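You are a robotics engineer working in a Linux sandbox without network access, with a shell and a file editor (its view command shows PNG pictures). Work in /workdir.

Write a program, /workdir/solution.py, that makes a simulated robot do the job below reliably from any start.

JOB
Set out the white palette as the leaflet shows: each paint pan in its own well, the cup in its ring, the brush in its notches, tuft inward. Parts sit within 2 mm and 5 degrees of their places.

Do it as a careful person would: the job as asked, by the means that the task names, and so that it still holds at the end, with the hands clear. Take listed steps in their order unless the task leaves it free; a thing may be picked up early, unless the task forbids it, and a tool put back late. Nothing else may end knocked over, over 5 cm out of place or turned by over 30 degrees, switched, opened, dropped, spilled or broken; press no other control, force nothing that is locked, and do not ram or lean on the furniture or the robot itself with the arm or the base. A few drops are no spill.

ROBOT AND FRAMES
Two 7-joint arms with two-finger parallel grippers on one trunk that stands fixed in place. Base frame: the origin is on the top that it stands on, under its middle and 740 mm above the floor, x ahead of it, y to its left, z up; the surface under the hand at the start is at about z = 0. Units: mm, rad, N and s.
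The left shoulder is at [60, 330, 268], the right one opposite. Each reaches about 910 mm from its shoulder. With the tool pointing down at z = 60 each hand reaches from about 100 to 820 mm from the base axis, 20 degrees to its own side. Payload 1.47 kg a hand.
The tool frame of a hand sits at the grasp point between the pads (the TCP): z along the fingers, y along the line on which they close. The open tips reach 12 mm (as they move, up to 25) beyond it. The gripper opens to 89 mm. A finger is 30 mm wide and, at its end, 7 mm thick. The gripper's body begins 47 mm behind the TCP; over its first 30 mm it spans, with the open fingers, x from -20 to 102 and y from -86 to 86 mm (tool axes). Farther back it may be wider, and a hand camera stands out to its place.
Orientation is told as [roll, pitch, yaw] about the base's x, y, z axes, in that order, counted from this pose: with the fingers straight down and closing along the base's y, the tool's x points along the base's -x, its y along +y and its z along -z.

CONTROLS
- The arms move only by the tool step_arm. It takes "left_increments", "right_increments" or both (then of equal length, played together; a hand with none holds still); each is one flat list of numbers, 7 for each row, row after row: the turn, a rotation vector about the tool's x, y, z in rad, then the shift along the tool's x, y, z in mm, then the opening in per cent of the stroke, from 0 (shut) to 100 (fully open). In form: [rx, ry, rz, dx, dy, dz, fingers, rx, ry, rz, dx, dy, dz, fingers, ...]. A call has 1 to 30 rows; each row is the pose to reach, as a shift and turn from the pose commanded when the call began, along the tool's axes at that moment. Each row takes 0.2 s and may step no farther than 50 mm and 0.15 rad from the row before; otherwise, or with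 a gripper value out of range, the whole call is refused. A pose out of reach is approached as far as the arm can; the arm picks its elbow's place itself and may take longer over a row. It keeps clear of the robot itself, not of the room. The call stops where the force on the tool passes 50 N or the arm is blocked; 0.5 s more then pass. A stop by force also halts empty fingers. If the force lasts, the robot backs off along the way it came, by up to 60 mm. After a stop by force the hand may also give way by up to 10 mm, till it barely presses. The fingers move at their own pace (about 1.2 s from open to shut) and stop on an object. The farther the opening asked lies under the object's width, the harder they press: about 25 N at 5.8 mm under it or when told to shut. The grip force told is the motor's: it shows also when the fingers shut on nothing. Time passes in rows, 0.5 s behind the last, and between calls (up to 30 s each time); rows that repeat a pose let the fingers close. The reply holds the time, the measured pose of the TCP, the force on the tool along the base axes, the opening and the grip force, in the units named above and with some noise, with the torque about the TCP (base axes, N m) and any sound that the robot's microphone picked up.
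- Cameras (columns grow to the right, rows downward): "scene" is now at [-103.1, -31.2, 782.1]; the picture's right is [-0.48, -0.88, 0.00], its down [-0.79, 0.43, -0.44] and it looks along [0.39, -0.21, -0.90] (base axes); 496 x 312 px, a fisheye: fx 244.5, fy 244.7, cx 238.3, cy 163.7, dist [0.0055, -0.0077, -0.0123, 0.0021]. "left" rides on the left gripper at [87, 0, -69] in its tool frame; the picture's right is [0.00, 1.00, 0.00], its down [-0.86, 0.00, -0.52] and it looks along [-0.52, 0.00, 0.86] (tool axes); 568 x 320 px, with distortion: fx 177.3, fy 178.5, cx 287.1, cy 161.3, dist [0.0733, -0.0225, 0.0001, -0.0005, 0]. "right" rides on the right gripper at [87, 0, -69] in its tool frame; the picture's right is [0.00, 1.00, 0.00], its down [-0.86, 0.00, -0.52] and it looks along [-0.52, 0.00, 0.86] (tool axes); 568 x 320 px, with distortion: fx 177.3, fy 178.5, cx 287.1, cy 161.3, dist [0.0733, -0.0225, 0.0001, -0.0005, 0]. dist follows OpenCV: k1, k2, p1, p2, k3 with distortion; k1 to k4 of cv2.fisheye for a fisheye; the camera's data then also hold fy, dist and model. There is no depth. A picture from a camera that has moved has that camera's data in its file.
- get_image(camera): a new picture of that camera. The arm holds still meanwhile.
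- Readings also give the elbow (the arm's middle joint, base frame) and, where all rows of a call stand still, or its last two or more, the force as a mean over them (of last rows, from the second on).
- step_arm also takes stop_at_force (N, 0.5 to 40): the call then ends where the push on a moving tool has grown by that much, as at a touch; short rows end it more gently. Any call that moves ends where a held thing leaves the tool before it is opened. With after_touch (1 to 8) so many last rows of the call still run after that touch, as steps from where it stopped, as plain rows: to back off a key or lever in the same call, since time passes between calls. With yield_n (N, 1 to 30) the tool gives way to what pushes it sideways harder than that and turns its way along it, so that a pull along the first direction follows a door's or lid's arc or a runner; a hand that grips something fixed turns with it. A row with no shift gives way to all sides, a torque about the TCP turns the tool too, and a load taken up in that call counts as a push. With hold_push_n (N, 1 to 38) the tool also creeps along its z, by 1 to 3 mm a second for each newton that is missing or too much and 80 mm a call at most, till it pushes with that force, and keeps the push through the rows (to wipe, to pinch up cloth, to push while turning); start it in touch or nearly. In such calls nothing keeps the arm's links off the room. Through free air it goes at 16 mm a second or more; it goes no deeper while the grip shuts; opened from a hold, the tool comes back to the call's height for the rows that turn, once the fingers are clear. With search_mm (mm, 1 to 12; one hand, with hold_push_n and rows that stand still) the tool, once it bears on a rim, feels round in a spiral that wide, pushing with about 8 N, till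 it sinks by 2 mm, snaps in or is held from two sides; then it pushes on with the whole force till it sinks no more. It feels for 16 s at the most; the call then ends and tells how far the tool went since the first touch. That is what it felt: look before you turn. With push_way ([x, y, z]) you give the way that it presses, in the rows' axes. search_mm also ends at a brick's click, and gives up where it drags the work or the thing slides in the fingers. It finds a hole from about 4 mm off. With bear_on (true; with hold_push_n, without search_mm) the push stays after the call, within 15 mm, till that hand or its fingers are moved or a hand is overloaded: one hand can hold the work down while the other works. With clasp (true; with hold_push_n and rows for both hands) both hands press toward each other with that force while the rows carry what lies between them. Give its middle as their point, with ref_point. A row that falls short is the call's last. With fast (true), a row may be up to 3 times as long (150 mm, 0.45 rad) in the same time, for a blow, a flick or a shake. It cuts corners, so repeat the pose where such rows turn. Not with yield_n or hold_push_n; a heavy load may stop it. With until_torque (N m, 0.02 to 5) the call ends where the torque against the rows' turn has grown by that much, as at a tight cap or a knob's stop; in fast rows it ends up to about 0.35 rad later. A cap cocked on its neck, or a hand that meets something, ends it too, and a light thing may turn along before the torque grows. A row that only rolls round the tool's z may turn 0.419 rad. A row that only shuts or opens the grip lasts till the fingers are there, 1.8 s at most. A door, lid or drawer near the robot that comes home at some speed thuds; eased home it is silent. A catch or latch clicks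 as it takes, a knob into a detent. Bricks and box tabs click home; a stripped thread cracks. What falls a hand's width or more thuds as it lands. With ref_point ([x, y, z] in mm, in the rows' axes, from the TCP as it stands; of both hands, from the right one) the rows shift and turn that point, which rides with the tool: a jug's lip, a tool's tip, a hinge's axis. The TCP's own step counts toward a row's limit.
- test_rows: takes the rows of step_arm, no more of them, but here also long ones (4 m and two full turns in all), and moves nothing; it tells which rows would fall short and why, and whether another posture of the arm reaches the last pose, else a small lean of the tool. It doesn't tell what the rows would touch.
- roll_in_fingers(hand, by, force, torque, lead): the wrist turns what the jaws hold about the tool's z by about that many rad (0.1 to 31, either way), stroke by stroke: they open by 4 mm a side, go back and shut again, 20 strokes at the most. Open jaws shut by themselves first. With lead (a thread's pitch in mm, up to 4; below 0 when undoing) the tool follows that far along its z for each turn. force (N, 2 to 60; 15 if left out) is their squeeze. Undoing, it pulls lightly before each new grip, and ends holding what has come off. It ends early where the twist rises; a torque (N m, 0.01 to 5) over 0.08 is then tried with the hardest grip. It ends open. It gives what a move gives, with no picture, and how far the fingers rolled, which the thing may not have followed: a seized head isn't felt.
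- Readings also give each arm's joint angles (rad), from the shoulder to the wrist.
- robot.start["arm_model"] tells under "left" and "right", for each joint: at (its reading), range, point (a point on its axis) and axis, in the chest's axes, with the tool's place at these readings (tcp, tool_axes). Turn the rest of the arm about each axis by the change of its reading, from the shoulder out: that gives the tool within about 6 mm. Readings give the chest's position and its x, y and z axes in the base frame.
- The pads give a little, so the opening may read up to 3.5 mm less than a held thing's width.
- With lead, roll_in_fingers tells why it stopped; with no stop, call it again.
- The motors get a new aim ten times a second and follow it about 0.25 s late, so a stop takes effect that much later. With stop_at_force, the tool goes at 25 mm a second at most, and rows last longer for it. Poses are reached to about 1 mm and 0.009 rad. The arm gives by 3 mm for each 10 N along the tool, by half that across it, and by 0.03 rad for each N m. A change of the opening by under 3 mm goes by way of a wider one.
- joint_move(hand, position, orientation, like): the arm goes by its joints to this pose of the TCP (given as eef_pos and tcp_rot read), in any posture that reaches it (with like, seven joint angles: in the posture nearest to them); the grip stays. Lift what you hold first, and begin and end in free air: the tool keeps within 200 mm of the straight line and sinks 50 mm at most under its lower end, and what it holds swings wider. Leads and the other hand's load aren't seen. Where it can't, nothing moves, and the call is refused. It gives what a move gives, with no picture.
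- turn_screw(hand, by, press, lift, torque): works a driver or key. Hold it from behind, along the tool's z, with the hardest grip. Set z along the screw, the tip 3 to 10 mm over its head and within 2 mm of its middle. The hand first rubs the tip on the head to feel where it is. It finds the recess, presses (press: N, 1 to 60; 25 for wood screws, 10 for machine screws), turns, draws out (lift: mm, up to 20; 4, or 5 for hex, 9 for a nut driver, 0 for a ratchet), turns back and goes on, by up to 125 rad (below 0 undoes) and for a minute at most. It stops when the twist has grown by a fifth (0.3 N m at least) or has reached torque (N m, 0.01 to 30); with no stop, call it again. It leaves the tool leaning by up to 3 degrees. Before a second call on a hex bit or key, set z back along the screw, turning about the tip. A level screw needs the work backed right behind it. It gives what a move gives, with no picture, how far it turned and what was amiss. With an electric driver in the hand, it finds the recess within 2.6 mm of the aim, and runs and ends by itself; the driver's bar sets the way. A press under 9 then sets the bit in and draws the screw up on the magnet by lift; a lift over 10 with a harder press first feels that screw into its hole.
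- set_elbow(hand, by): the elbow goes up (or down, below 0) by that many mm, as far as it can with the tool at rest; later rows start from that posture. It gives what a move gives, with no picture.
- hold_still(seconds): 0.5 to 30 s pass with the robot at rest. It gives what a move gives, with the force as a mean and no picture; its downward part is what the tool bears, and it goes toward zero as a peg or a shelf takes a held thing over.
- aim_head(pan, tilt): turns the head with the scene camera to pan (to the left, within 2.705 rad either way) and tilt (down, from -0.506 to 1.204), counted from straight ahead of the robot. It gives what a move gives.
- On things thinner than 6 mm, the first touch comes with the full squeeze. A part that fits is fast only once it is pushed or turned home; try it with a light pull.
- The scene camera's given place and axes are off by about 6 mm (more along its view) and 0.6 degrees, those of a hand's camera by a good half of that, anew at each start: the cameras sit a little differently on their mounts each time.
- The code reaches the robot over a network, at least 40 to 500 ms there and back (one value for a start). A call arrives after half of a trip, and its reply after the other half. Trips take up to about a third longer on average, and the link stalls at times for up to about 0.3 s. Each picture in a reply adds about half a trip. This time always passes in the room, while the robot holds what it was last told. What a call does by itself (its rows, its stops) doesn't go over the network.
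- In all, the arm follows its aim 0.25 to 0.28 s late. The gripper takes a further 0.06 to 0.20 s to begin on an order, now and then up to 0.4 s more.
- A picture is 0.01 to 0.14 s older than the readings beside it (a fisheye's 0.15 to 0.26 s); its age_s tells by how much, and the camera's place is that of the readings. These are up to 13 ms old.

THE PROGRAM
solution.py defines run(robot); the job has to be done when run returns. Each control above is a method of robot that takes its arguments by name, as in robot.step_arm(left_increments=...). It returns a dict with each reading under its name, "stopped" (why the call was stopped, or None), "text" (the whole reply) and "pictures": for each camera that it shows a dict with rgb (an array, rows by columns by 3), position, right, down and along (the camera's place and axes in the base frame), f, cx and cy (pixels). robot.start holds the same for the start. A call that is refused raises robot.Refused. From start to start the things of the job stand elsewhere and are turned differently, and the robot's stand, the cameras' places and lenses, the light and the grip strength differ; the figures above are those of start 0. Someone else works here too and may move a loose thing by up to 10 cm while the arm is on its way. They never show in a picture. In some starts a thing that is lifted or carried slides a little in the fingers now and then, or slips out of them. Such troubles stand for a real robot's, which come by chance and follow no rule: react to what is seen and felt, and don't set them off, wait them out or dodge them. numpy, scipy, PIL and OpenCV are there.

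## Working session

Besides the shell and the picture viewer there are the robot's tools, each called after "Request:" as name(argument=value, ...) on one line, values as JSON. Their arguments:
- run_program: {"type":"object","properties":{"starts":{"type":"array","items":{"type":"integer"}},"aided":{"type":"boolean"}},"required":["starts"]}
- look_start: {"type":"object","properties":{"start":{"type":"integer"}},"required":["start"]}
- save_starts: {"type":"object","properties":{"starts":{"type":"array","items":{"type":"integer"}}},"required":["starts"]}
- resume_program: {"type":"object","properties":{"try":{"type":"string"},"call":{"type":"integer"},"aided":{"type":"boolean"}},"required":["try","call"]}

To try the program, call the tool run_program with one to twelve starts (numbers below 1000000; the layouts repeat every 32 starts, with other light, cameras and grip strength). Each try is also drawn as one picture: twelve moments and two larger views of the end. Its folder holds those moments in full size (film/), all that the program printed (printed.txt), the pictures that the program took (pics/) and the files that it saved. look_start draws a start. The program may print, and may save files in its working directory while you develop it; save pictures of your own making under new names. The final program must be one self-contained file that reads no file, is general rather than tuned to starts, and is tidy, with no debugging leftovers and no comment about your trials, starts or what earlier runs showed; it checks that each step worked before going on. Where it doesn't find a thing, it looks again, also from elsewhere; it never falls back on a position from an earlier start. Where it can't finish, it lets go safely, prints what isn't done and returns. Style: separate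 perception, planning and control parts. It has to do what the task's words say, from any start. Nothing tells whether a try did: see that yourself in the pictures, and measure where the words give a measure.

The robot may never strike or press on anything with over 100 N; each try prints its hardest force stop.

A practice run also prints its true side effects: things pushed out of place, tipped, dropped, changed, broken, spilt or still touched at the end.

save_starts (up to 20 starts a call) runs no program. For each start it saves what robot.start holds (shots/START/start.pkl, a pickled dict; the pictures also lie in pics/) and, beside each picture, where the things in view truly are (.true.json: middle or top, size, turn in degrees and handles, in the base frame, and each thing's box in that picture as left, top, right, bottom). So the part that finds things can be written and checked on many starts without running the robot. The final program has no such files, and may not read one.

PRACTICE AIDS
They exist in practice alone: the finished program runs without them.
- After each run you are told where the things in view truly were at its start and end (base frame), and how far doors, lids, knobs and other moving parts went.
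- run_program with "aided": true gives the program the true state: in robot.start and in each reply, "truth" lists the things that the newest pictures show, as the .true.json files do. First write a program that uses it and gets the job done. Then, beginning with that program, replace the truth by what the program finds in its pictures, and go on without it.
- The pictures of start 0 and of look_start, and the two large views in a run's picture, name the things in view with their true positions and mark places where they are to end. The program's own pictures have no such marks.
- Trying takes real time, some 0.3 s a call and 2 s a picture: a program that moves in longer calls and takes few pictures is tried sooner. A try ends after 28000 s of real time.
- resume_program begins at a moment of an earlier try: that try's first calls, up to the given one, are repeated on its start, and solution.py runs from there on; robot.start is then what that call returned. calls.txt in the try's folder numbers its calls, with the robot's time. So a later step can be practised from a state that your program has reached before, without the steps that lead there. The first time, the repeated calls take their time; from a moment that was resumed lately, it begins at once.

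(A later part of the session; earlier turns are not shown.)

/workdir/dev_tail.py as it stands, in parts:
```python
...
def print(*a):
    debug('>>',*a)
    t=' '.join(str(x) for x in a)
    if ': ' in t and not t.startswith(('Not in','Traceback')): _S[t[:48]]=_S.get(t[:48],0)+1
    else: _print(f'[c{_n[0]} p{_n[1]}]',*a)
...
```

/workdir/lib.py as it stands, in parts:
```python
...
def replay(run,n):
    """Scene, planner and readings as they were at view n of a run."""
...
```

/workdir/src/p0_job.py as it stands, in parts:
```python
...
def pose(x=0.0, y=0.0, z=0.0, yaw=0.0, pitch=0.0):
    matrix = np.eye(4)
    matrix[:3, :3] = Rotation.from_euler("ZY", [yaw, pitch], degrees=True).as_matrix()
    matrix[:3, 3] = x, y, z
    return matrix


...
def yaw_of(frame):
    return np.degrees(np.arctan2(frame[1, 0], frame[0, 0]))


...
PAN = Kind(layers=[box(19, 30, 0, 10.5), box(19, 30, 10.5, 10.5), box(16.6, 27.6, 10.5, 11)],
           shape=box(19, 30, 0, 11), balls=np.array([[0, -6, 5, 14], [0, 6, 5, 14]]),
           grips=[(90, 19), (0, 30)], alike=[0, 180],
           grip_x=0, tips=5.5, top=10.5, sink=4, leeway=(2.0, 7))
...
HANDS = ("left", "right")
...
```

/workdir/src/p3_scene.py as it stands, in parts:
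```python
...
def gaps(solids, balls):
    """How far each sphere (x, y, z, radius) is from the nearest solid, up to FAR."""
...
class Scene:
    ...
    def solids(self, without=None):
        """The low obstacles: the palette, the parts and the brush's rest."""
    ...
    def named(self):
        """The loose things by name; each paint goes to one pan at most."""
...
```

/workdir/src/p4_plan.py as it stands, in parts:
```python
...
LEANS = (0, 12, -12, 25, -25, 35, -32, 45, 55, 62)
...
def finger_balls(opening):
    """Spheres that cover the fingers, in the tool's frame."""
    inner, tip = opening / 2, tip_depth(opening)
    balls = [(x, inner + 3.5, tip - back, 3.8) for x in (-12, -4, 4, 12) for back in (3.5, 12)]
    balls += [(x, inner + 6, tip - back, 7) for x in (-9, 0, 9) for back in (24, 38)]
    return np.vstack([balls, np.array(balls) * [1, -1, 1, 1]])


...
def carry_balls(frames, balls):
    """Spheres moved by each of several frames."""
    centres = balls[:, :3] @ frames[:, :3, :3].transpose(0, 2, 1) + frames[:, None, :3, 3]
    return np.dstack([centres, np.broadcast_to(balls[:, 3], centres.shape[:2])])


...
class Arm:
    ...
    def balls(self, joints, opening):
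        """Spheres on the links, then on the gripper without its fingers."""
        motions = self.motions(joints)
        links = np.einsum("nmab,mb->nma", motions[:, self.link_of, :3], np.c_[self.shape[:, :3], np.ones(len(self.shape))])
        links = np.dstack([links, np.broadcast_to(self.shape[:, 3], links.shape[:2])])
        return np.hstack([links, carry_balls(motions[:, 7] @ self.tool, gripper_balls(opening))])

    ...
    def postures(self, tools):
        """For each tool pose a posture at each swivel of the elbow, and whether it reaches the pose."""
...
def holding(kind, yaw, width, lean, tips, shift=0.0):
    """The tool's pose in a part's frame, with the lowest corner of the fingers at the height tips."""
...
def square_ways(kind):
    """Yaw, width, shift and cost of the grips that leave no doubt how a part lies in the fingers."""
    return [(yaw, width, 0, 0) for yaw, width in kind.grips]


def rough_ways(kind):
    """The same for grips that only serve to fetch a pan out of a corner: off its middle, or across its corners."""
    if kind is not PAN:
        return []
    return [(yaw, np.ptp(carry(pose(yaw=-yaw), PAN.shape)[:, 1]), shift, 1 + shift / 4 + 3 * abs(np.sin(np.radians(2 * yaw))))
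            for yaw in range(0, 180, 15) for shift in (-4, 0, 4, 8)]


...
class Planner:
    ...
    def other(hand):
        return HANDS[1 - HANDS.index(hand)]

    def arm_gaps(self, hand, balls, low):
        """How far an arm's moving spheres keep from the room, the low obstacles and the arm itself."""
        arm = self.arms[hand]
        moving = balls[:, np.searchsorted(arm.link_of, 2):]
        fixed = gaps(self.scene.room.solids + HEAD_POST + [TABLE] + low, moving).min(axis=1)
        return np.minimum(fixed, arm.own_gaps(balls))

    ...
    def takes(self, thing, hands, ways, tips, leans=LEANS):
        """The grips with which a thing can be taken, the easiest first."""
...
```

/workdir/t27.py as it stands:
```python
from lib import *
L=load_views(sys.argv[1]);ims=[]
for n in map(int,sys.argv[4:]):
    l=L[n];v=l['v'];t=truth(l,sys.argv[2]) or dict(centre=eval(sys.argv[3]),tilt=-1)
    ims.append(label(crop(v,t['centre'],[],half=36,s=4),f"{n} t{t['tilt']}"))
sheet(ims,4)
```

Request:
run_program(starts=[2,7,9,10], aided=true)

```text
start 2: the program ran to its end; ended at 1143 s after 568 calls; force stops 0; side effects: none; picture: runs/024_start2/film.png
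truly, at the start (base frame, mm): watercolour palette middle [181.0, 549.0, 15.0], turned 79.0 degrees; yellow paint pan middle [355.0, 580.0, 6.0], turned 118.0 degrees; orange paint pan middle [338.0, 812.0, 6.0], turned 82.0 degrees; red paint pan middle [115.0, 217.0, 6.0], turned -69.0 degrees; pink paint pan middle [260.0, 858.0, 6.0], turned 38.0 degrees; purple paint pan middle [199.0, 146.0, 6.0], turned 56.0 degrees; blue paint pan middle [250.0, 354.0, 6.0], turned 24.0 degrees; teal paint pan middle [338.0, 64.0, 6.0], turned 77.0 degrees; green paint pan middle [305.0, 329.0, 6.0], turned -88.0 degrees; beige paint pan middle [473.0, 743.0, 6.0], turned -90.0 degrees; brown paint pan middle [379.0, 413.0, 6.0], turned 115.0 degrees; grey paint pan middle [377.0, 652.0, 6.0], turned -120.0 degrees; black paint pan middle [311.0, 147.0, 6.0], turned -74.0 degrees; small water cup middle [227.0, 747.0, 17.0], turned 149.0 degrees; watercolour brush middle [416.0, 248.0, 15.0], turned 4.0 degrees; easel mast middle [360.0, 20.0, 6.0], turned 0.0 degrees
truly, at the end (base frame, mm): watercolour palette middle [181.0, 549.0, 15.0], turned 79.0 degrees; yellow paint pan middle [159.0, 439.0, 18.0], turned -101.0 degrees; orange paint pan middle [165.0, 472.0, 18.0], turned 78.0 degrees; red paint pan middle [172.0, 504.0, 18.0], turned 79.0 degrees; pink paint pan middle [178.0, 536.0, 18.0], turned -101.0 degrees; purple paint pan middle [185.0, 568.0, 18.0], turned 79.0 degrees; blue paint pan middle [191.0, 601.0, 18.0], turned 79.0 degrees; teal paint pan middle [208.0, 430.0, 18.0], turned 79.0 degrees; green paint pan middle [214.0, 462.0, 18.0], turned 79.0 degrees; beige paint pan middle [221.0, 494.0, 18.0], turned -101.0 degrees; brown paint pan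 middle [227.0, 527.0, 18.0], turned 79.0 degrees; grey paint pan middle [233.0, 559.0, 18.0], turned 79.0 degrees; black paint pan middle [240.0, 591.0, 18.0], turned 79.0 degrees; small water cup middle [226.0, 645.0, 33.0], turned -12.0 degrees; watercolour brush middle [122.0, 519.0, 28.0], turned -11.0 degrees; easel leaflet middle [549.0, -350.0, 133.0], turned -90.0 degrees
[c568 p102] Not in place: brush
purple: it left the fingers; blue: the fingers did not close on it; teal: the hand met something; green: the hand met something
[c568 p102] palette [180.4 549. ] 79.5 cpu 141 clock 1142.5

start 7: the program ran to its end; ended at 1026 s after 586 calls; force stops 0; side effects: none; picture: runs/024_start7/film.png
truly, at the start (base frame, mm): watercolour palette middle [140.0, 116.0, 15.0], turned -89.0 degrees; yellow paint pan middle [174.0, 418.0, 6.0], turned -93.0 degrees; orange paint pan middle [283.0, 98.0, 6.0], turned 42.0 degrees; red paint pan middle [218.0, -182.0, 6.0], turned -94.0 degrees; pink paint pan middle [337.0, 251.0, 6.0], turned 70.0 degrees; purple paint pan middle [346.0, -170.0, 6.0], turned 89.0 degrees; blue paint pan middle [124.0, -62.0, 6.0], turned 37.0 degrees; teal paint pan middle [107.0, -193.0, 6.0], turned 114.0 degrees; green paint pan middle [268.0, -27.0, 6.0], turned -107.0 degrees; beige paint pan middle [402.0, 297.0, 6.0], turned -177.0 degrees; brown paint pan middle [287.0, 392.0, 6.0], turned -138.0 degrees; grey paint pan middle [367.0, 58.0, 6.0], turned 140.0 degrees; black paint pan middle [218.0, -241.0, 6.0], turned -68.0 degrees; small water cup middle [237.0, 523.0, 17.0], turned 104.0 degrees; watercolour brush middle [354.0, -52.0, 15.0], turned -35.0 degrees; palette leaflet middle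 [541.0, 130.0, 133.0], turned -87.0 degrees
truly, at the end (base frame, mm): watercolour palette middle [140.0, 116.0, 15.0], turned -89.0 degrees; yellow paint pan middle [139.0, 228.0, 18.0], turned -89.0 degrees; orange paint pan middle [139.0, 194.0, 18.0], turned -89.0 degrees; red paint pan middle [139.0, 161.0, 18.0], turned -89.0 degrees; pink paint pan middle [140.0, 128.0, 18.0], turned 91.0 degrees; purple paint pan middle [141.0, 96.0, 18.0], turned -89.0 degrees; blue paint pan middle [141.0, 62.0, 18.0], turned -89.0 degrees; teal paint pan middle [88.0, 227.0, 18.0], turned -89.0 degrees; green paint pan middle [89.0, 194.0, 18.0], turned -89.0 degrees; beige paint pan middle [90.0, 161.0, 18.0], turned -89.0 degrees; brown paint pan middle [90.0, 128.0, 18.0], turned 91.0 degrees; grey paint pan middle [90.0, 95.0, 18.0], turned 91.0 degrees; black paint pan middle [91.0, 63.0, 18.0], turned -89.0 degrees; small water cup middle [115.0, 13.0, 33.0], turned 134.0 degrees; watercolour brush middle [191.0, 160.0, 28.0], turned -179.0 degrees; easel mast middle [360.0, -380.0, 6.0], turned 0.0 degrees
[c586 p88] The palette is set out.
teal: the palette could not be seen from two sid; beige: the arm did not get through
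[c586 p88] palette [139.8 116.3] -89.4 cpu 139 clock 1026.2

start 9: the program ran to its end; ended at 920 s after 500 calls; force stops 0; side effects: none; picture: runs/024_start9/film.png
truly, at the start (base frame, mm): watercolour palette middle [278.0, 82.0, 15.0], turned -93.0 degrees; yellow paint pan middle [124.0, 18.0, 6.0], turned -158.0 degrees; orange paint pan middle [213.0, 370.0, 6.0], turned -99.0 degrees; red paint pan middle [149.0, -256.0, 6.0], turned -173.0 degrees; pink paint pan middle [280.0, 286.0, 6.0], turned 50.0 degrees; purple paint pan middle [234.0, -286.0, 6.0], turned -162.0 degrees; blue paint pan middle [139.0, 119.0, 6.0], turned -152.0 degrees; teal paint pan middle [164.0, -94.0, 6.0], turned 75.0 degrees; green paint pan middle [288.0, -118.0, 6.0], turned -110.0 degrees; beige paint pan middle [227.0, 448.0, 6.0], turned -69.0 degrees; brown paint pan middle [108.0, 184.0, 6.0], turned -59.0 degrees; grey paint pan middle [163.0, 225.0, 6.0], turned 168.0 degrees; black paint pan middle [336.0, -176.0, 6.0], turned -58.0 degrees; small water cup middle [370.0, 290.0, 17.0], turned 177.0 degrees; watercolour brush middle [411.0, -103.0, 15.0], turned -5.0 degrees; brush rest middle [409.0, -118.0, 9.0], turned -95.0 degrees
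truly, at the end (base frame, mm): watercolour palette middle [278.0, 82.0, 15.0], turned -93.0 degrees; yellow paint pan middle [284.0, 195.0, 18.0], turned -93.0 degrees; orange paint pan middle [136.0, 329.0, 6.0], turned -99.0 degrees; red paint pan middle [280.0, 129.0, 18.0], turned 87.0 degrees; pink paint pan middle [279.0, 95.0, 18.0], turned 87.0 degrees; purple paint pan middle [277.0, 63.0, 18.0], turned -93.0 degrees; blue paint pan middle [275.0, 29.0, 18.0], turned 87.0 degrees; teal paint pan middle [235.0, 197.0, 18.0], turned -93.0 degrees; green paint pan middle [233.0, 164.0, 18.0], turned 87.0 degrees; beige paint pan middle [230.0, 131.0, 18.0], turned 87.0 degrees; brown paint pan middle [229.0, 98.0, 18.0], turned 87.0 degrees; grey paint pan middle [228.0, 65.0, 18.0], turned -93.0 degrees; black paint pan middle [225.0, 32.0, 18.0], turned 87.0 degrees; small water cup middle [246.0, -19.0, 33.0], turned -156.0 degrees; watercolour brush middle [333.0, 122.0, 28.0], turned 177.0 degrees; easel mast middle [360.0, -380.0, 6.0], turned 0.0 degrees
[c500 p99] Not in place: orange
orange: the fingers did not close on it; orange: it cannot be reached where it seems to b x19
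[c500 p99] palette [279.4  82.7] -92.8 cpu 211 clock 920.2

start 10: the program ran to its end; ended at 835 s after 437 calls; force stops 0; side effects: none; picture: runs/024_start10/film.png
truly, at the start (base frame, mm): watercolour palette middle [254.0, 55.0, 15.0], turned -91.0 degrees; yellow paint pan middle [197.0, 234.0, 6.0], turned -83.0 degrees; orange paint pan middle [207.0, 290.0, 6.0], turned 37.0 degrees; red paint pan middle [227.0, -121.0, 6.0], turned 73.0 degrees; blue paint pan middle [38.0, -138.0, 6.0], turned 3.0 degrees; teal paint pan middle [292.0, -383.0, 6.0], turned 57.0 degrees; green paint pan middle [95.0, -52.0, 6.0], turned -111.0 degrees; beige paint pan middle [90.0, 189.0, 6.0], turned -119.0 degrees; brown paint pan middle [54.0, 120.0, 6.0], turned 29.0 degrees; black paint pan middle [236.0, -338.0, 6.0], turned -113.0 degrees; small water cup middle [310.0, 259.0, 17.0], turned 151.0 degrees; watercolour brush middle [312.0, -212.0, 15.0], turned 15.0 degrees; palette leaflet middle [480.0, 55.0, 133.0], turned -86.0 degrees; brush rest middle [316.0, -226.0, 9.0], turned -75.0 degrees; easel mast middle [310.0, -430.0, 6.0], turned 0.0 degrees; easel leg middle [304.0, -485.0, 6.0], turned 3.0 degrees
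truly, at the end (base frame, mm): watercolour palette middle [254.0, 55.0, 15.0], turned -91.0 degrees; yellow paint pan middle [257.0, 167.0, 18.0], turned 89.0 degrees; orange paint pan middle [256.0, 134.0, 18.0], turned 89.0 degrees; red paint pan middle [254.0, 102.0, 18.0], turned -91.0 degrees; pink paint pan middle [254.0, 69.0, 18.0], turned 89.0 degrees; purple paint pan middle [253.0, 36.0, 18.0], turned 89.0 degrees; blue paint pan middle [252.0, 3.0, 18.0], turned 89.0 degrees; teal paint pan middle [207.0, 168.0, 18.0], turned -91.0 degrees; green paint pan middle [205.0, 135.0, 18.0], turned 89.0 degrees; beige paint pan middle [205.0, 102.0, 18.0], turned -91.0 degrees; brown paint pan middle [204.0, 69.0, 18.0], turned 89.0 degrees; grey paint pan middle [203.0, 37.0, 18.0], turned 89.0 degrees; black paint pan middle [202.0, 3.0, 18.0], turned -91.0 degrees; small water cup middle [224.0, -48.0, 33.0], turned 30.0 degrees; watercolour brush middle [306.0, 96.0, 28.0], turned 179.0 degrees; easel mast middle [310.0, -430.0, 6.0], turned 0.0 degrees
[c437 p73] The palette is set out.
green: it left the fingers
[c437 p73] palette [254.1  54.5] -91.5 cpu 123 clock 835.1
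```

```bash
cd /workdir && python rep.py 024_start2 | cut -c1-420; python rep.py 024_start9 | cut -c1-300 | head -40
```

```text
== 024_start2
c46 p19 survey ['left'] [180.6 548.8] 79.3615662831727   14 []
c46 p19 yellow [354, 581, 0] l w30 l25 | -0.9,0.7,2.7>-0.7,0.5,0. FIT(-1.2,,0.5,,0. UNCONV , [[73, 71, 71], [196, 194, 228], [191, 166, 26]])) yel(-0.3,,0.3,,0.1)
c73 p25 orange [336, 812, 0] l w30 l25 | 0.1,0.5,0. FIT(0.1,,0.,,,0.)
c95 p28 red [117, 216, 0] l w30 l25 | 0.9,0.7,4.>-0.2,0.3,0. FIT(-0.4,,-0.1,,0.)
c119 p31 pink [257, 856, 0] l w30 l0 | 0.6,1.1,3.4>-0.1,0.3,0.3 FIT(-0.3,,0.2,,0.)
c141 p34 purple [197, 144, 0] l w30 l0
c155 p35 STOP joint_move left [292.6, 443.1, 106.7] stopped (left hand): the held thing left the tool; the commanded pose is now the measur
c155 p35 >> purple: it left the fingers
c164 p39 toppled 1.0 0 [297.6 476.2   0. ] (([298.4, 476.3,  -0.2]), (85.74174110459536), [[66.0, 69.0, 66.0], [183.0, 184.0, 186.0]])
c164 p39 purple [298, 476, 0] l w30 l25
c181 p41 purple [380, 540, 0] l w30 l60
c201 p43 purple [340, 740, 0] l w30 l0 | 0.,0.,1.8>0.5,0.3,-0. FIT(-0.4,,-0.5,,0.)
c222 p46 blue [251, 354, 0] l w30 l12
c231 p47 >> blue: the fingers did not close on it
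c234 p48 blue [309, 408, 0] l w30 l0 | -0.9,0.9,3.6>-1.4,0.5,0.2 FIT(-0.3,,-0.5,,0.)
c255 p51 teal [338, 65, 0] l w30 l25 |
c272 p53 STOP step_arm left [209.3, 429.2, 51.9] stopped in row 3 (left hand): the force on the tool changed by as much as was asked; the c
c272 p53 >> teal: the hand met something
c280 p54 teal [341, 500, 0] l w19 l25 | 0.4,0.5,4.6>-0.1,0.3,1.2 -0.3,-0.4,0.3
c308 p57 felt teal 0.26984093893659633 FIT(-0.,,,0.3,,0.)
c310 p57 green [306, 329, 0] l w30 l25 | -0.2,-0.3,2.1>0.4,-0.3,1.8 | 0.2,0.,4.1>0.3,0.,3.9 |(1.6, 0) -0.9,-0.,5.8>-1.,-0.,4.1 |(-1.6, 0)
c347 p60 STOP step_arm left [214.9, 461.0, 53.7] stopped in row 3 (left hand): the force on the tool changed by as much as was asked; the c
c347 p60 >> green: the hand met something
c355 p61 green [340, 500, 0] l w30 l12 | 0.6,0.7,-0.1 FIT(-0.4,,0.2,,0.)
c374 p64 beige [473, 743, 0] l w30 l12 | -0.5,-0.2,3.>-0.,0.3,-0.3 FIT(-0.4,,0.2,,0.)
c396 p67 brown [379, 414, 0] l w30 l0 | 0.4,0.9,-0.1 FIT(-0.2,,0.3,,0.)
c414 p70 grey [378, 651, 0] l w30 l0 | 0.1,1.2,0. FIT(0.1,,0.4,,0.)
c432 p73 black [311, 146, 0] l w30 l0 | -0.1,0.7,3.6>-0.8,0.4,0.2 FIT(-0.1,,-0.1,,0.)
c454 p76 cup [226, 746, 0] l w40 l0 | 0.8,-0.1,0.2 FIT(-0.2,,-0.4,,0.)
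c472 p79 brush [417, 248, 15] r w9 l25
c490 p81 brush [299, 262, 4] l w9 l12 | -2.,0.4,0.4 FIT(0.9,,-0.6,,0.) yel(0.2,,-0.1,,2.4 UNCONV , [[68, 65, 56], [236, 242, 288], [206, 183, 29]])) yel(-0.3,,0.2,,-0.2) ora(0.8,,-0.3,,0.6) red(-0.1,,-0.3,,0.4) pin(-0.5,,0.3,,-0.3) pur(-0.1,,-0.4,,-0.7) blu(-0.2,,-0.6,,-0.7) tea(-0.,,,0.1,,-0.6) gre(0.6,,0.2,,0.8) bei(0.5,,0.2,,2.3) bro(-0.3,,0.1,,-0.3) gre(0.,,,-0.1,,-0.7) bla(-0.1,,-0.2,,-0.4) cup(-0.4,,-0.7,,-0.5)
c533 p93 brush [123, 518, 28] l w9 l25 | -0.5,-0.3,0.2 FIT(0.5,,0.5,,0.) yel(0.4,,-0.2,,2.8) ora(0.8,,-0.3,,0.5) red(-0.1,,-0.2,,0.2) pin(-0.5,,0.2,,-0.3) pur(-0.1,,-0.4,,-0.7) blu(-0.2,,-0.6,,-0.8) tea(0.2,,0.1,,-0.2) gre(0.6,,0.3,,0.8) bei(0.5,,0.2,,2.6) bro(-0.3,,0.1,,-0.4) gre(0.,,,-0.3,,-0.7) bla(-0.1,,-0.2,,-0.6) cup(-0.4,,-0.7,,-0.6) bru(1.9,,0.4,,0.5) bru(2.4,,0.3,,0.4)
c568 p102 >> Not in place: brush
c568 p102 >> palette [180.4 549. ] 79.5 cpu 141 clock 1142.5
== 024_start9
c54 p22 survey ['left', 'right'] [279.1  82.1] -92.73794201279226   14 []
c54 p22 yellow [126, 17, 0] l w19 l0 | -0.,-0.4,-0.2 FIT(-0.1,,-0.2,,0.)
c75 p25 orange [213, 369, 0] l w30 l35
c84 p26 >> orange: the fingers did not close on it
c87 p27 >> orange: it cannot be reached where it seems to be
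c92 p28 >> orange: it cannot be reached where it seems to be
c94 p29 >> orange: it cannot be reached where it seems to be
c101 p32 >> orange: it cannot be reached where it seems to be
c104 p33 >> orange: it cannot be reached where it seems to be
c106 p34 >> orange: it cannot be reached where it seems to be
c108 p35 >> orange: it cannot be reached where it seems to be
c110 p36 >> orange: it cannot be reached where it seems to be
c112 p37 >> orange: it cannot be reached where it seems to be
c112 p37 red [150, -258, 0] l w30 l25 | -0.3,-0.6,3.7>0.6,0.9,0. FIT(-0.3,,-0.5,,-0.)
c138 p40 pink [280, 286, 0] r w30 l0 | -0.3,-0.6,1.5>-0.7,-0.3,1.4 -0.5,0.5,0.1
c168 p43 felt pink 0.14019695973749435 FIT(0.5,,0.1,,0.)
c170 p43 purple [235, -287, 0] l w30 l0 | -1.,-0.3,3.4>-0.1,-0.3,-0.1 FIT(-0.4,,-0.3,,0.)
c197 p46 blue [140, 119, 0] r w30 l0 | -0.,-0.3,3.2>1.1,-0.4,-0.2 FIT(0.5,,-0.2,,0.)
c221 p49 teal [165, -96, 0] r w19 l0 | -0.2,-0.2,3.8>0.1,1.2,3.6 | -0.4,0.8,3.9>-0.3,1.4,3.9 |(1.6, 0) -0.1,1.,3.8>-0.2,1.6,3.7 |(-1.6, 0) -0.4,0.5,-0.1 FIT(-0.2,,0.2,,0.)
c262 p53 green [289, -119, 0] r w30 l0 | -0.1,0.2,2.7>-0.,0.,-0.3 FIT(-0.1,,0.2,,0.)
c283 p56 beige [227, 448, 0] l w30 l25 | -0.7,-0.2,1.6>-0.5,0.,1.3 0.2,0.5,0.2
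c314 p59 felt beige 0.15401710879893216 FIT(-0.6,,-0.4,,0.)
c316 p59 brown [108, 184, 0] r w30 l0 | -0.2,0.,-0.1 FIT(0.6,,0.5,,0.)
c336 p62 grey [164, 225, 0] r w30 l0 | -0.1,-0.1,0. FIT(0.1,,1.,,,0.)
c357 p65 black [337, -176, 0] l w30 l0 | 0.3,0.2,3.9>0.7,0.7,3.6 | -0.6,0.2,0.3 FIT(0.3,,0.2,,0.)
c389 p69 cup [371, 289, 0] l w40 l0 | -0.1,0.5,-0.1 FIT(-0.6,,-1.4,,0.)
c409 p72 brush [412, -104, 15] r w9 l0 | 1.1,0.2,-0.1 FIT(2.1,,0.8,,0.) bru(2.,,,0.8,,0.5)
c436 p78 brush [334, 120, 28] r w9 l0 | 0.7,-0.,0.6 FIT(0.5,,0.9,,0.) yel(-0.2,,-0.1,,-0.1) red(-0.2,,-0.3,,-0.7) pin(0.5,,0.2,,-0.5) pur(-0.3,,0.,,,-0.8) blu(0.5,,-0.3,,-0.7) tea(-0.,,,-0.,,,-0.7) gre(0.,,,-0.1,,-0.6) bei(-0.1,,-0.7,,3.2) bro(0.6,,0.4,,-0.7) gre(0.2,,0.1,,1.) bla(0.3,,-0.1,,-0.2) c
c461 p84 >> orange: it cannot be reached where it seems to be
c463 p85 >> orange: it cannot be reached where it seems to be
c465 p86 >> orange: it cannot be reached where it seems to be
c467 p87 >> orange: it cannot be reached where it seems to be
c469 p88 >> orange: it cannot be reached where it seems to be
c471 p89 >> orange: it cannot be reached where it seems to be
c473 p90 >> orange: it cannot be reached where it seems to be
c475 p91 >> orange: it cannot be reached where it seems to be
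c477 p92 >> orange: it cannot be reached where it seems to be
c479 p93 >> orange: it cannot be reached where it seems to be yel(-0.2,,-0.1,,-0.1) red(-0.3,,-0.2,,-0.9) pin(0.5,,0.2,,-0.5) pur(-0.2,,0.1,,-1.2) blu(0.5,,-0.2,,-0.8) tea(-0.,,,0.1,,-0.5) gre(-0.,,,-0.,,,-0.6) bei(-0.2,,-0.6,,3.4) bei(0.1,,-0.2,,-0.7) bro(0.5,,0.5,,-0.5) gre(0.1,,0.,,,1.1) bla(0.3,
c500 p99 >> Not in place: orange
```

```bash
cd /workdir && python rep.py 024_start7 024_start10 | grep -v "| [-0-9.,>]* FIT([-0-9.,]*)$" | cut -c1-420
```

```text
== 024_start7
c56 p22 survey ['left', 'right'] [139.1 116. ] -89.24128775956243   14 []
c56 p22 yellow [173, 417, 0] l w19 l35
c69 p23 REFUSED joint_move it found no way there; nothing [198.9 316.1 110.9] [-0.35, -0.63, 0.44, 2.89, 0.23, 1.33, -0.2]
c83 p25 orange [282, 98, 0] r w30 l0 | -0.1,-0.,3.9>1.1,0.4,3.7 | 0.6,-0.3,3.8>1.1,-0.2,3.6 |(1.6, 0) 0.6,0.1,3.8>0.8,0.1,3.8 |(-1.6, 0) -0.7,-0.3,3.9>-0.,-0.2,4. |(0, 1.4) -0.5,0.2,3.8>0.3,-0.1,3.6 |(0, -1.4) 0.6,-0.3,-0.1 FIT(0.7,,0.3,,0.)
c238 p41 teal [106, -192, 0] r w30 l25 | -0.1,-0.2,4.>0.6,-0.2,3.9 | 0.5,0.2,4.1>0.8,0.3,4. |(1.6, 0) 0.,0.4,4.>0.5,0.6,4. |(-1.6, 0) 0.,0.2,4.>0.5,0.6,3.8 |(0, 1.4) 0.5,-0.1,4.>1.,-0.3,3.9 |(0, -1.4) -0.1,0.3,0.1 FIT(-1.1,,-0.2,,0. UNCONV , [[83, 84, 83], [211, 195, 194], [27, 122, 133]]))
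c306 p46 >> teal: the palette could not be seen from two sides
c328 p49 beige [401, 297, 0] r w30 l0
c348 p50 REFUSED joint_move it found no way there; nothing [ 89.3 161.3  97.6] [0.65, 0.39, 0.9, 2.11, -0.42, 0.82, -2.91]
c350 p50 REFUSED joint_move it found no way there; nothing [ 89.3 161.3  97.6] [0.65, 0.39, 0.9, 2.11, -0.42, 0.82, -2.91]
c352 p50 REFUSED joint_move it found no way there; nothing [ 89.3 161.3  97.6] [0.65, 0.39, 0.9, 2.11, -0.42, 0.82, -2.91]
c353 p50 REFUSED joint_move it found no way there; nothing [102.1 146.   91.8] [0.67, 0.35, 0.85, 2.15, -0.4, 0.82, -2.86]
c356 p50 REFUSED joint_move it found no way there; nothing [ 89.3 161.3  97.6] [0.65, 0.39, 0.9, 2.11, -0.42, 0.82, -2.91]
c357 p50 TEST right hand would fall short: row 1, 2 (row 1: the arm would meet the other arm; short by 9.0 mm and 0.035 rad; no clear postu
c357 p50 >> beige: the arm did not get through
c490 p67 brush [352, -52, 15] r w9 l0 | -0.5,-0.8,2.6>0.,-0.7,-0.2 FIT(0.6,,-1.,,,0.) yel(-0.1,,0.1,,0.8) ora(0.1,,0.2,,-0.5) red(0.7,,-0.1,,-0.9) pin(0.5,,-0.3,,0.2) pur(-0.3,,0.7,,-0.5) blu(0.2,,-0.4,,-0.2) tea(-0.4,,-0.2,,-1.7) gre(-0.4,,-0.4,,-0.2) bei(0.7,,-0.,,,-0.6) bro(0.6,,-0.7,,-2.4) gre(-0.,,,1.3,,-3.9) gre(-0.2,,0.3,,1.5) bla(-0.3,,-0.2,,-0.5) cup(-0.1,,-0.2,,-0.6) bru(1.5,,-0.7,,0.5) bru(1.6,,-0.8,,0.5)
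c544 p79 brush [190, 158, 28] r w9 l0 | -0.2,-0.,1.7>-1.3,0.1,0.6 FIT(-0.5,,-1.,,,0.) yel(-0.2,,0.2,,0.8) ora(0.3,,0.2,,-0.2) red(0.6,,-0.1,,-0.8) pin(0.2,,-0.6,,-0.2) pur(-0.5,,0.5,,0.2) blu(0.2,,-0.2,,-0.1) tea(0.5,,-0.1,,0.3) gre(-0.5,,-0.3,,0.) bei(0.4,,0.1,,1.5) bro(-0.1,,-0.1,,0.1) gre(0.2,,1.1,,-6.3) gre(-0.4,,0.1,,2.) bla(-0.3,,-0.4,,-0.1) cup(0.1,,-0.2,,-0.6) bru(-0.9,,-0.8,,0.7)
c586 p88 >> The palette is set out.
c586 p88 >> palette [139.8 116.3] -89.4 cpu 139 clock 1026.2
== 024_start10
c52 p22 survey ['left', 'right'] [253.9  54.5] -91.46991254255705   14 []
c205 p43 green [95, -52, 0] r w19 l0
c216 p44 SOUND ['heard: thud']
c216 p44 STOP joint_move right [137.8, 38.8, 190.1] stopped (right hand): the held thing left the tool; the commanded pose is now the measu
c216 p44 >> green: it left the fingers
c289 p54 grey [157, 430, 0] l w30 l25 | 0.7,-0.2,1.3>0.2,-0.1,0.9 0.5,-0.2,0.1
c324 p57 felt grey 0.14788807665446768 FIT(-0.9,,-0.2,,0.)
c386 p64 brush [313, -212, 15] l w9 l0 | 0.2,1.,1.4>0.2,0.8,1. FIT(1.3,,-0.8,,0.) bru(0.9,,-0.6,,0.3) yel(0.5,,0.4,,-0.2) ora(0.,,,0.6,,-0.7) red(-0.4,,-0.3,,-0.7) pin(-0.1,,-0.5,,-1.1) pur(-0.2,,-0.1,,-1.1) blu(-0.4,,-0.2,,-0.5) tea(0.5,,-0.1,,-0.5) gre(0.1,,-0.4,,-0.8) bei(0.4,,-0.3,,2.7) bro(0.3,,-0.1,,-0.8) gre(-0.5,,0.4,,0.4) bla(0.3,,-0.3,,-0.6) cup(1.,,,-1.4,,-0.6) bru(0.7,,-0.9,,0.4)
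c437 p73 >> The palette is set out.
c437 p73 >> palette [254.1  54.5] -91.5 cpu 123 clock 835.1
```

```bash
cd /workdir && cat lib.py | head -70; cat t_plan.py | head -50; grep -n "c54[0-9] \|c53[5-9] \|c48[0-9] \|c49[0-9] \|c50[0-9] " runs/024_start2/moves.txt | cut -c1-130
```

```text
import glob,os
_d=os.path.dirname(os.path.abspath(__file__))
exec(compile(''.join(open(f).read() for f in sorted(glob.glob(_d+'/src/p*.py'))),'sol','exec'))
import pickle,json,time,sys
np.set_printoptions(precision=2,suppress=True,linewidth=170)
def tool_of(r,h):
    T=np.eye(4);T[:3,:3]=Rotation.from_euler('xyz',r[h+'_tcp_rot']).as_matrix();T[:3,3]=r[h+'_eef_pos'];return T@TOOL_DOWN
def logview(l,lens=None):
    h=l['cam'];return View(l['pic'],lens,tool_of(l['last'],h),l['last'][h+'_gripper_width'])
def startviews(s):
    d=pickle.load(open(f'{_d}/shots/{s}/start.pkl','rb'));th={}
    for f in glob.glob(f'{_d}/shots/{s}/pics/*.true.json'):
        for t in json.load(open(f))['things']: th[t['name']]=t
    return d,{c:View(d['pictures'][c],None,*((tool_of(d,c),d[c+'_gripper_width']) if c!='scene' else ())) for c in d['pictures']},th
def sheet(ims,cols,out='v/a.png'):
    ims=list(ims)
    while len(ims)%cols: ims.append(ims[0]*0)
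    cv2.imwrite(out,np.vstack([np.hstack(ims[i:i+cols]) for i in range(0,len(ims),cols)]))
def bgr(v,s=1): return cv2.resize(np.ascontiguousarray(v.picture['rgb'][...,::-1]),None,fx=s,fy=s,interpolation=cv2.INTER_CUBIC)
def draw(im,v,bodies,s=1,col=(0,255,255)):
    for b in bodies:
        uv=np.clip((v.project(b)+.5)*s-.5,-3000,3000);cv2.polylines(im,[cv2.convexHull(np.int32(uv*16))],True,col,1,cv2.LINE_AA,4)
def load_views(run):
    L=[]
    with open(f'{_d}/runs/{run}/views.pkl','rb') as f:
        while True:
            try: L.append(pickle.load(f))
            except EOFError: break
    for l in L:
        h=l['cam']
        l['v']=View(l['pic']) if h=='scene' else View(l['pic'],l['lens'].copy(),tool_of(l['last'],h),l['last'][h+'_gripper_width'],l['load'])
    return L
def crop(v,pt,bodies=(),half=45,s=4,gain=1.):
    im=np.clip(bgr(v,s)*gain,0,255).astype(np.uint8)
    draw(im,v,bodies,s)
    c=np.int32(v.project(np.array(pt,float))*s);im=cv2.copyMakeBorder(im,*[half*s]*4,cv2.BORDER_CONSTANT)
    c=np.clip(c,0,[im.shape[1]-2*half*s,im.shape[0]-2*half*s])
    return im[c[1]:c[1]+2*half*s,c[0]:c[0]+2*half*s].copy()
def label(im,t): cv2.putText(im,str(t),(3,14),0,.45,(0,0,255),1,cv2.LINE_AA);return im
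def debug(*a): pass
def scene_of(l):
    sc=Scene();sc.room.bare[:170,:]=True;sc.room.rebuild();sc.palette=l["palette"];sc.seated=set(l['seated'])
    sc.things=[Thing(dict(zip(['pan','cup','brush','up','side','end'],[PAN,CUP,BRUSH]+TOPPLED))[k],p,0,t) for k,p,t in l['things']];sc.rest=next((t.pose for t in sc.things if t.kind is BRUSH),None);return sc
def recalibrate(L,verbose=True):
    first=next(i for i,l in enumerate(L) if l['things']);out={}
    for h in HANDS:
        ls=[l for l in L[:first] if l['cam']==h and l['palette'] is not None][-5:]
        if len(ls)<4: continue
        lens=[l for l in L[:first+12] if l['cam']==h][-1]['lens'].copy()
        for l in ls: l['v'].lens=lens
        sc=Scene();f=fit_palette([l['v'] for l in ls],L[first]['palette'],sc,(8,6,4,3,2,1.5),True)
        if verbose: print(h,f.holds,f.pose[:2,3],round(yaw_of(f.pose),2),f.lens*[1,1,1,1e3,1e3,1e3,100,1,1])
        for l in L:
            if l['cam']==h: l['v'].lens=f.lens
    return first
def truth(l,name):
    return next((t for t in l.get('truth') or [] if name in t['name']),None)
def replay(run,n):
    """Scene, planner and readings as they were at view n of a run."""
    L=load_views(run);l=L[n];sc=scene_of(l);sc.room=Room()
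    for m in L[:n+1]:
        if m is L[0] or m['cam']=='scene' or True: sc.room.add(m['v'])
    sc.move_palette(l['palette'])
    for t in sc.things: sc.room.flat|=sc.room.grid.footprint(t.body,10)
    sc.room.rebuild()
    d=pickle.load(open(f'{_d}/shots/{int(run.split("start")[1])%32}/start.pkl','rb'))
    return L,sc,Planner(d,sc)
from lib import *
def tname(n): return n.split()[0] if 'pan' in n else 'cup' if 'cup' in n else 'brush' if n=='watercolour brush' else None
def truth_scene(s):
    d,V,th=startviews(s);sc=Scene()
    for v in V.values(): sc.room.add(v)
    t=th['watercolour palette'];r=sc.room
    x,y=r.grid.xy[...,0],r.grid.xy[...,1]
    r.bare|=(x<345)&(x>-30)&(y<r.left)
    sc.move_palette(pose(*t['centre'][:2],0,t['yaw']));N={}
    for n,t in th.items():
        k=tname(n)
        if k: N[k]=Thing(KINDS[k],pose(*t['centre'][:2],15 if k=='brush' else 0,0 if k=='cup' else t['yaw']+(90 if k=='brush' else 0)));sc.things.append(N[k])
    sc.rest=N["brush"].pose if "brush" in N else None
    return d,sc,N
class FakeRig(Rig):
    def __init__(s,d):
        s.q={h:np.array(d[h+'_joint angles']) for h in HANDS};s.loads=dict.fromkeys(HANDS);s.w=dict.fromkeys(HANDS,89.);s.n=0
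    def joints(s,h): return s.q[h]
    def opening(s,h): return s.w[h]
    def tool(s,h): return s.arms[h].tools(s.q[h][None])[0]
    def swing(s,h,t,q): s.q[h]=q;s.n+=1;return True
    def glide(s,h,t): s.q[h]=s.arms[h].refine(t[None],s.q[h][None])[0][0];s.n+=100;return True
if __name__=='__main__':
  for s in map(int,sys.argv[1:]):
    d,sc,N=truth_scene(s);P=Planner(d,sc);t0=time.time();o=[]
    W=Worker.__new__(Worker);W.rig=FakeRig(d);W.rig.arms=P.arms;W.scene=sc;W.planner=P
    for h in HANDS: W.rig.q[h]=min(P.rests(h),key=lambda r:r.cost).joints
    hands=[h for h in HANDS if len(P.viewpoints(h,carry(sc.palette,[0,0,16]),(185,260),(90,62)))>=6]
    for n in PLACES:
        if n not in N: continue
        P.failed.clear()
        for k in range(4):
            g=P.grip(N[n],sc.place(n),hands);rel=''
            if g is None: g=P.relay(N[n],sc.place(n),hands);rel='RELAY'
            if g is None: o.append(f'{n} NONE {N[n].pose[:2,3].round()}');break
            h=g.take.hand;W.rig.w[h]=g.width+14
            if g.cost>4 or rel: o.append(f'{n} {rel} {N[n].pose[:2,3].round()} {h[0]} w{g.width:.0f} l{tilt_of(g.take.tool@TOOL_DOWN):.0f} c{g.take.cost:.1f}+{g.put.cost:.1f}')
            try:
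                st='take';W.travel(g.take);sc.things.remove(N[n]);W.rig.loads[h]=Load(n,N[n],g.width,inv(g.hold));W.rig.w[h]=g.width;st='put';W.travel(g.put);break
            except Setback as e:
                o.append(f'{n} {st} {h[0]} {e}')
                if st=='put': break
            finally: W.rig.loads[h]=None
        if N[n] in sc.things: sc.things.remove(N[n])
        sc.seated.add(n)
    print(s,[h[0] for h in hands],len(N),round(time.time()-t0),'s',W.rig.n,*o,sep=' | ')
366:[c480 p80] t951.1 step_arm right [414.8, 235.9, 51.2] w22.9 F[-0.2, 0.0, -0.5] q[0.904, 0.702, 0.079, 1.691, 0.522, 0.457, -1.
367:[c481 p80] t952.8 step_arm right [415.7, 237.2, 40.5] w22.9 F[-0.1, -0.1, -0.3] q[0.899, 0.728, 0.086, 1.681, 0.525, 0.442, -1
368:[c482 p80] t954.8 step_arm right [415.7, 237.1, 40.4] w8.8 F[-0.5, 0.4, 1.1] q[0.899, 0.728, 0.086, 1.681, 0.525, 0.442, -1.12
369:[c483 p80] t956.5 step_arm right [416.7, 237.6, 96.1] w8.8 F[-0.1, 0.2, 0.1] q[0.911, 0.625, 0.058, 1.679, 0.476, 0.545, -1.06
370:[c484 p80] t961.7 joint_move right [287.7, 260.6, 114.4] w8.8 F[0.0, 0.1, -0.2] q[1.325, 0.599, 0.0, 1.604, -0.548, 0.904, 1.6
371:[c485 p80] t962.8 joint_move right [287.6, 260.1, 85.8] w8.8 F[-0.2, 1.3, 0.5] q[1.328, 0.642, -0.01, 1.618, -0.569, 0.85, 1.6
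372:[c487 p81] t966.4 step_arm right [288.0, 259.2, 37.1] w8.8 F[0.2, 0.2, 0.1] q[1.335, 0.728, -0.03, 1.625, -0.599, 0.768, 1.744
373:[c488 p81] t968.9 step_arm right [288.1, 261.6, 29.4] w8.8 F[0.5, -0.1, 1.2] q[1.339, 0.75, -0.033, 1.607, -0.597, 0.764, 1.75
374:[c489 p81] t970.6 step_arm right [287.3, 261.6, 29.3] w15.2 F[0.3, -0.1, 0.4] q[1.34, 0.749, -0.033, 1.609, -0.599, 0.764, 1.7
375:[c490 p81] t972.7 step_arm right [287.1, 260.1, 85.7] w15.2 F[0.0, -0.1, -0.5] q[1.33, 0.642, -0.012, 1.616, -0.565, 0.853, 1.
376:[c491 p81] t974.8 step_arm left [360.1, 330.0, 370.0] w22.8 F[-0.7, -0.3, -0.4] q[0.002, -0.588, -0.002, 2.164, 0.002, 1.566, 
377:[c492 p81] t977.0 joint_move right [483.3, -73.6, 278.0] w15.2 F[-0.6, 0.0, 0.4] q[0.792, 0.028, -0.133, 1.89, -0.279, 1.208, 
378:[c493 p81] t979.0 joint_move right [360.0, -329.6, 370.2] w15.2 F[0.5, -0.7, -0.1] q[-0.002, -0.592, 0.002, 2.166, 0.0, 1.562,
379:[c494 p81] t980.9 joint_move left [285.5, 262.1, 83.8] w22.8 F[0.3, 0.4, 0.3] q[0.241, -0.398, 0.017, 2.861, 0.07, 0.881, 0.19
380:[c497 p82] t986.0 step_arm left [284.6, 261.2, 40.5] w22.8 F[0.0, -0.4, -0.4] q[0.25, -0.236, 0.012, 2.896, 0.096, 0.684, 0.17
381:[c498 p82] t987.9 step_arm left [285.6, 262.0, 28.0] w22.8 F[0.0, -0.4, -0.3] q[0.248, -0.175, 0.016, 2.896, 0.091, 0.628, 0.1
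382:[c499 p82] t989.9 step_arm left [285.5, 262.1, 28.0] w8.7 F[-0.4, 0.4, -0.1] q[0.248, -0.176, 0.016, 2.896, 0.091, 0.628, 0.17
383:[c500 p82] t991.6 step_arm left [285.9, 261.0, 84.3] w8.7 F[0.4, 0.9, -1.0] q[0.239, -0.393, 0.021, 2.854, 0.073, 0.888, 0.199
384:[c501 p82] t993.6 joint_move left [246.3, 424.6, 98.3] w8.7 F[0.1, 0.9, -0.2] q[-0.503, -0.559, 0.0, 2.92, 0.042, 0.988, 0.161
385:[c502 p82] t995.5 joint_move left [120.4, 502.3, 106.8] w8.7 F[-0.1, 1.7, -0.2] q[-1.243, -0.721, -0.021, 2.985, 0.01, 1.087, 
386:[c505 p83] t999.4 step_arm left [119.4, 502.7, 64.1] w8.7 F[0.3, -0.2, -0.7] q[-1.237, -0.567, -0.033, 3.044, 0.007, 0.871, 0.
387:[c506 p83] t1000.6 step_arm left [119.0, 503.8, 61.1] w8.7 F[-0.5, 0.8, -0.3] q[-1.241, -0.552, -0.042, 3.047, 0.012, 0.85, 0.
388:[c507 p83] t1001.9 step_arm left [119.3, 504.5, 59.8] w8.7 F[-0.5, -1.3, 0.6] q[-1.237, -0.538, -0.035, 3.042, 0.005, 0.843, 0
389:[c508 p83] t1004.7 step_arm left [120.1, 505.9, 51.9] w8.7 F[-0.6, 0.1, 0.2] q[-1.234, -0.492, -0.037, 3.046, 0.007, 0.796, 0.
390:[c509 p83] t1006.4 step_arm left [120.3, 505.0, 52.0] w14.8 F[1.0, 0.0, 0.0] q[-1.232, -0.496, -0.037, 3.049, 0.007, 0.798, 0.
406:[c535 p93] t1069.6 joint_move left [120.4, 506.8, 104.6] w14.8 F[1.3, 1.2, -0.4] q[-1.33, -0.41, 0.045, 2.801, 0.059, 1.187, 0
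407:[c538 p94] t1074.8 step_arm left [118.9, 506.9, 61.9] w14.8 F[0.6, -0.4, -0.2] q[-1.325, -0.274, 0.037, 2.845, 0.056, 1.007, 0
408:[c539 p94] t1076.7 step_arm left [119.8, 505.6, 49.1] w14.8 F[0.4, -0.1, -0.4] q[-1.318, -0.229, 0.033, 2.857, 0.063, 0.948, 0
409:[c540 p94] t1078.6 step_arm left [119.8, 505.6, 49.1] w9.0 F[-0.7, 0.6, 0.1] q[-1.319, -0.229, 0.033, 2.859, 0.063, 0.948, 0.0
410:[c541 p94] t1080.3 step_arm left [121.4, 505.4, 103.1] w9.0 F[0.3, 0.0, -0.2] q[-1.309, -0.412, 0.023, 2.806, 0.056, 1.182, 0.
411:[c542 p94] t1081.5 joint_move left [119.4, 505.5, 104.3] w9.0 F[0.2, 0.1, -0.4] q[-1.312, -0.415, 0.024, 2.805, 0.051, 1.187, 
412:[c545 p95] t1085.4 step_arm left [119.2, 504.3, 60.2] w9.0 F[-1.0, -0.1, -0.3] q[-1.304, -0.276, 0.017, 2.854, 0.054, 0.998, 0
413:[c546 p95] t1086.7 step_arm left [120.2, 505.5, 57.2] w9.0 F[-0.1, -0.1, -0.3] q[-1.302, -0.26, 0.019, 2.852, 0.056, 0.984, 0.
414:[c547 p95] t1088.0 step_arm left [119.1, 505.3, 58.2] w9.0 F[0.1, -0.6, -0.1] q[-1.304, -0.267, 0.012, 2.854, 0.058, 0.988, 0.
415:[c548 p95] t1091.2 step_arm left [119.1, 505.9, 48.9] w9.0 F[0.8, 0.5, 0.3] q[-1.302, -0.229, 0.012, 2.859, 0.056, 0.946, 0.05
416:[c549 p95] t1092.9 step_arm left [119.0, 505.0, 48.9] w14.9 F[0.3, 1.2, -0.6] q[-1.3, -0.232, 0.012, 2.861, 0.054, 0.946, 0.04
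```

```bash
cd /workdir && cat > t40.py <<'E'
from lib import *
L,sc,P=replay('024_start9',28)
th=sc.named()['orange'];print(th.pose[:2,3],yaw_of(th.pose))
for ways,leans in((square_ways(PAN),LEANS),(rough_ways(PAN),(0,25,45,55))):
    g=P.takes(th,HANDS,ways,3.5,leans);print(len(g))
# which test fails
for hand in HANDS:
  arm=P.arms[hand];other=P.arms[P.other(hand)]
  for (yaw,width,shift,cost) in rough_ways(PAN):
    if yaw not in(0,90) : continue
    for lean in (25,45,55,62,70):
      for turn in PAN.alike:
        T=th.pose@pose(yaw=turn)@holding(PAN,yaw,width,lean,3.5,shift)
        if T[0,2]>0: continue
        fb=carry_balls(T[None],finger_balls(width+14))
        g=gaps([P.arms['left'].core],fb).min()
        j,v=arm.postures(T[None])
        if g>-3: print(hand,yaw,turn,shift,lean,'core gap',round(g,1),'valid',v[0].astype(int),T[:3,3], [round(float(x)) for x in P.arm_gaps(hand,arm.balls(j[0],width+14),sc.solids(th)+[arm.column,other.column])])
E
python t40.py | head -50; python t27.py 024_start9 orange "(136,329,6)" 27 28 30 32 2>&1 | tail -3
```

```text
Traceback (most recent call last):
  File "/workdir/t40.py", line 3, in <module>
    th=sc.named()['orange'];print(th.pose[:2,3],yaw_of(th.pose))
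       ~~~~~~~~~~^^^^^^^^^^
KeyError: 'orange'
```

```bash
cd /workdir && sed -i "s/^th=sc.named()\['orange'\];/th=Thing(PAN,pose(136,329,0,-99));sc.things.append(th);print([(t.pose[:2,3],round(yaw_of(t.pose))) for t in sc.things][:3]);/" t40.py && python t40.py | head -50; grep "TAKE orange" runs/024_start9/debug.txt
```

```text
[(array([ 149.95, -257.69]), 7), (array([ 234.86, -287.17]), 17), (array([ 335.9 , -175.23]), 123)]
[136. 329.] -99.0
0
0
left 90 0 8 70 core gap -0.9 valid [0 1 1 1 1] [161.31 324.99  25.54] [10, 10, 10, 10, 10]
right 90 0 8 70 core gap -0.9 valid [0 0 0 0 0] [161.31 324.99  25.54] [10, 10, 10, 10, 10]
[c75 p25] TAKE orange [212.7 368.8   0. ] 80 left w 30 lean 35 cost 3.4 0.5 things 13
```

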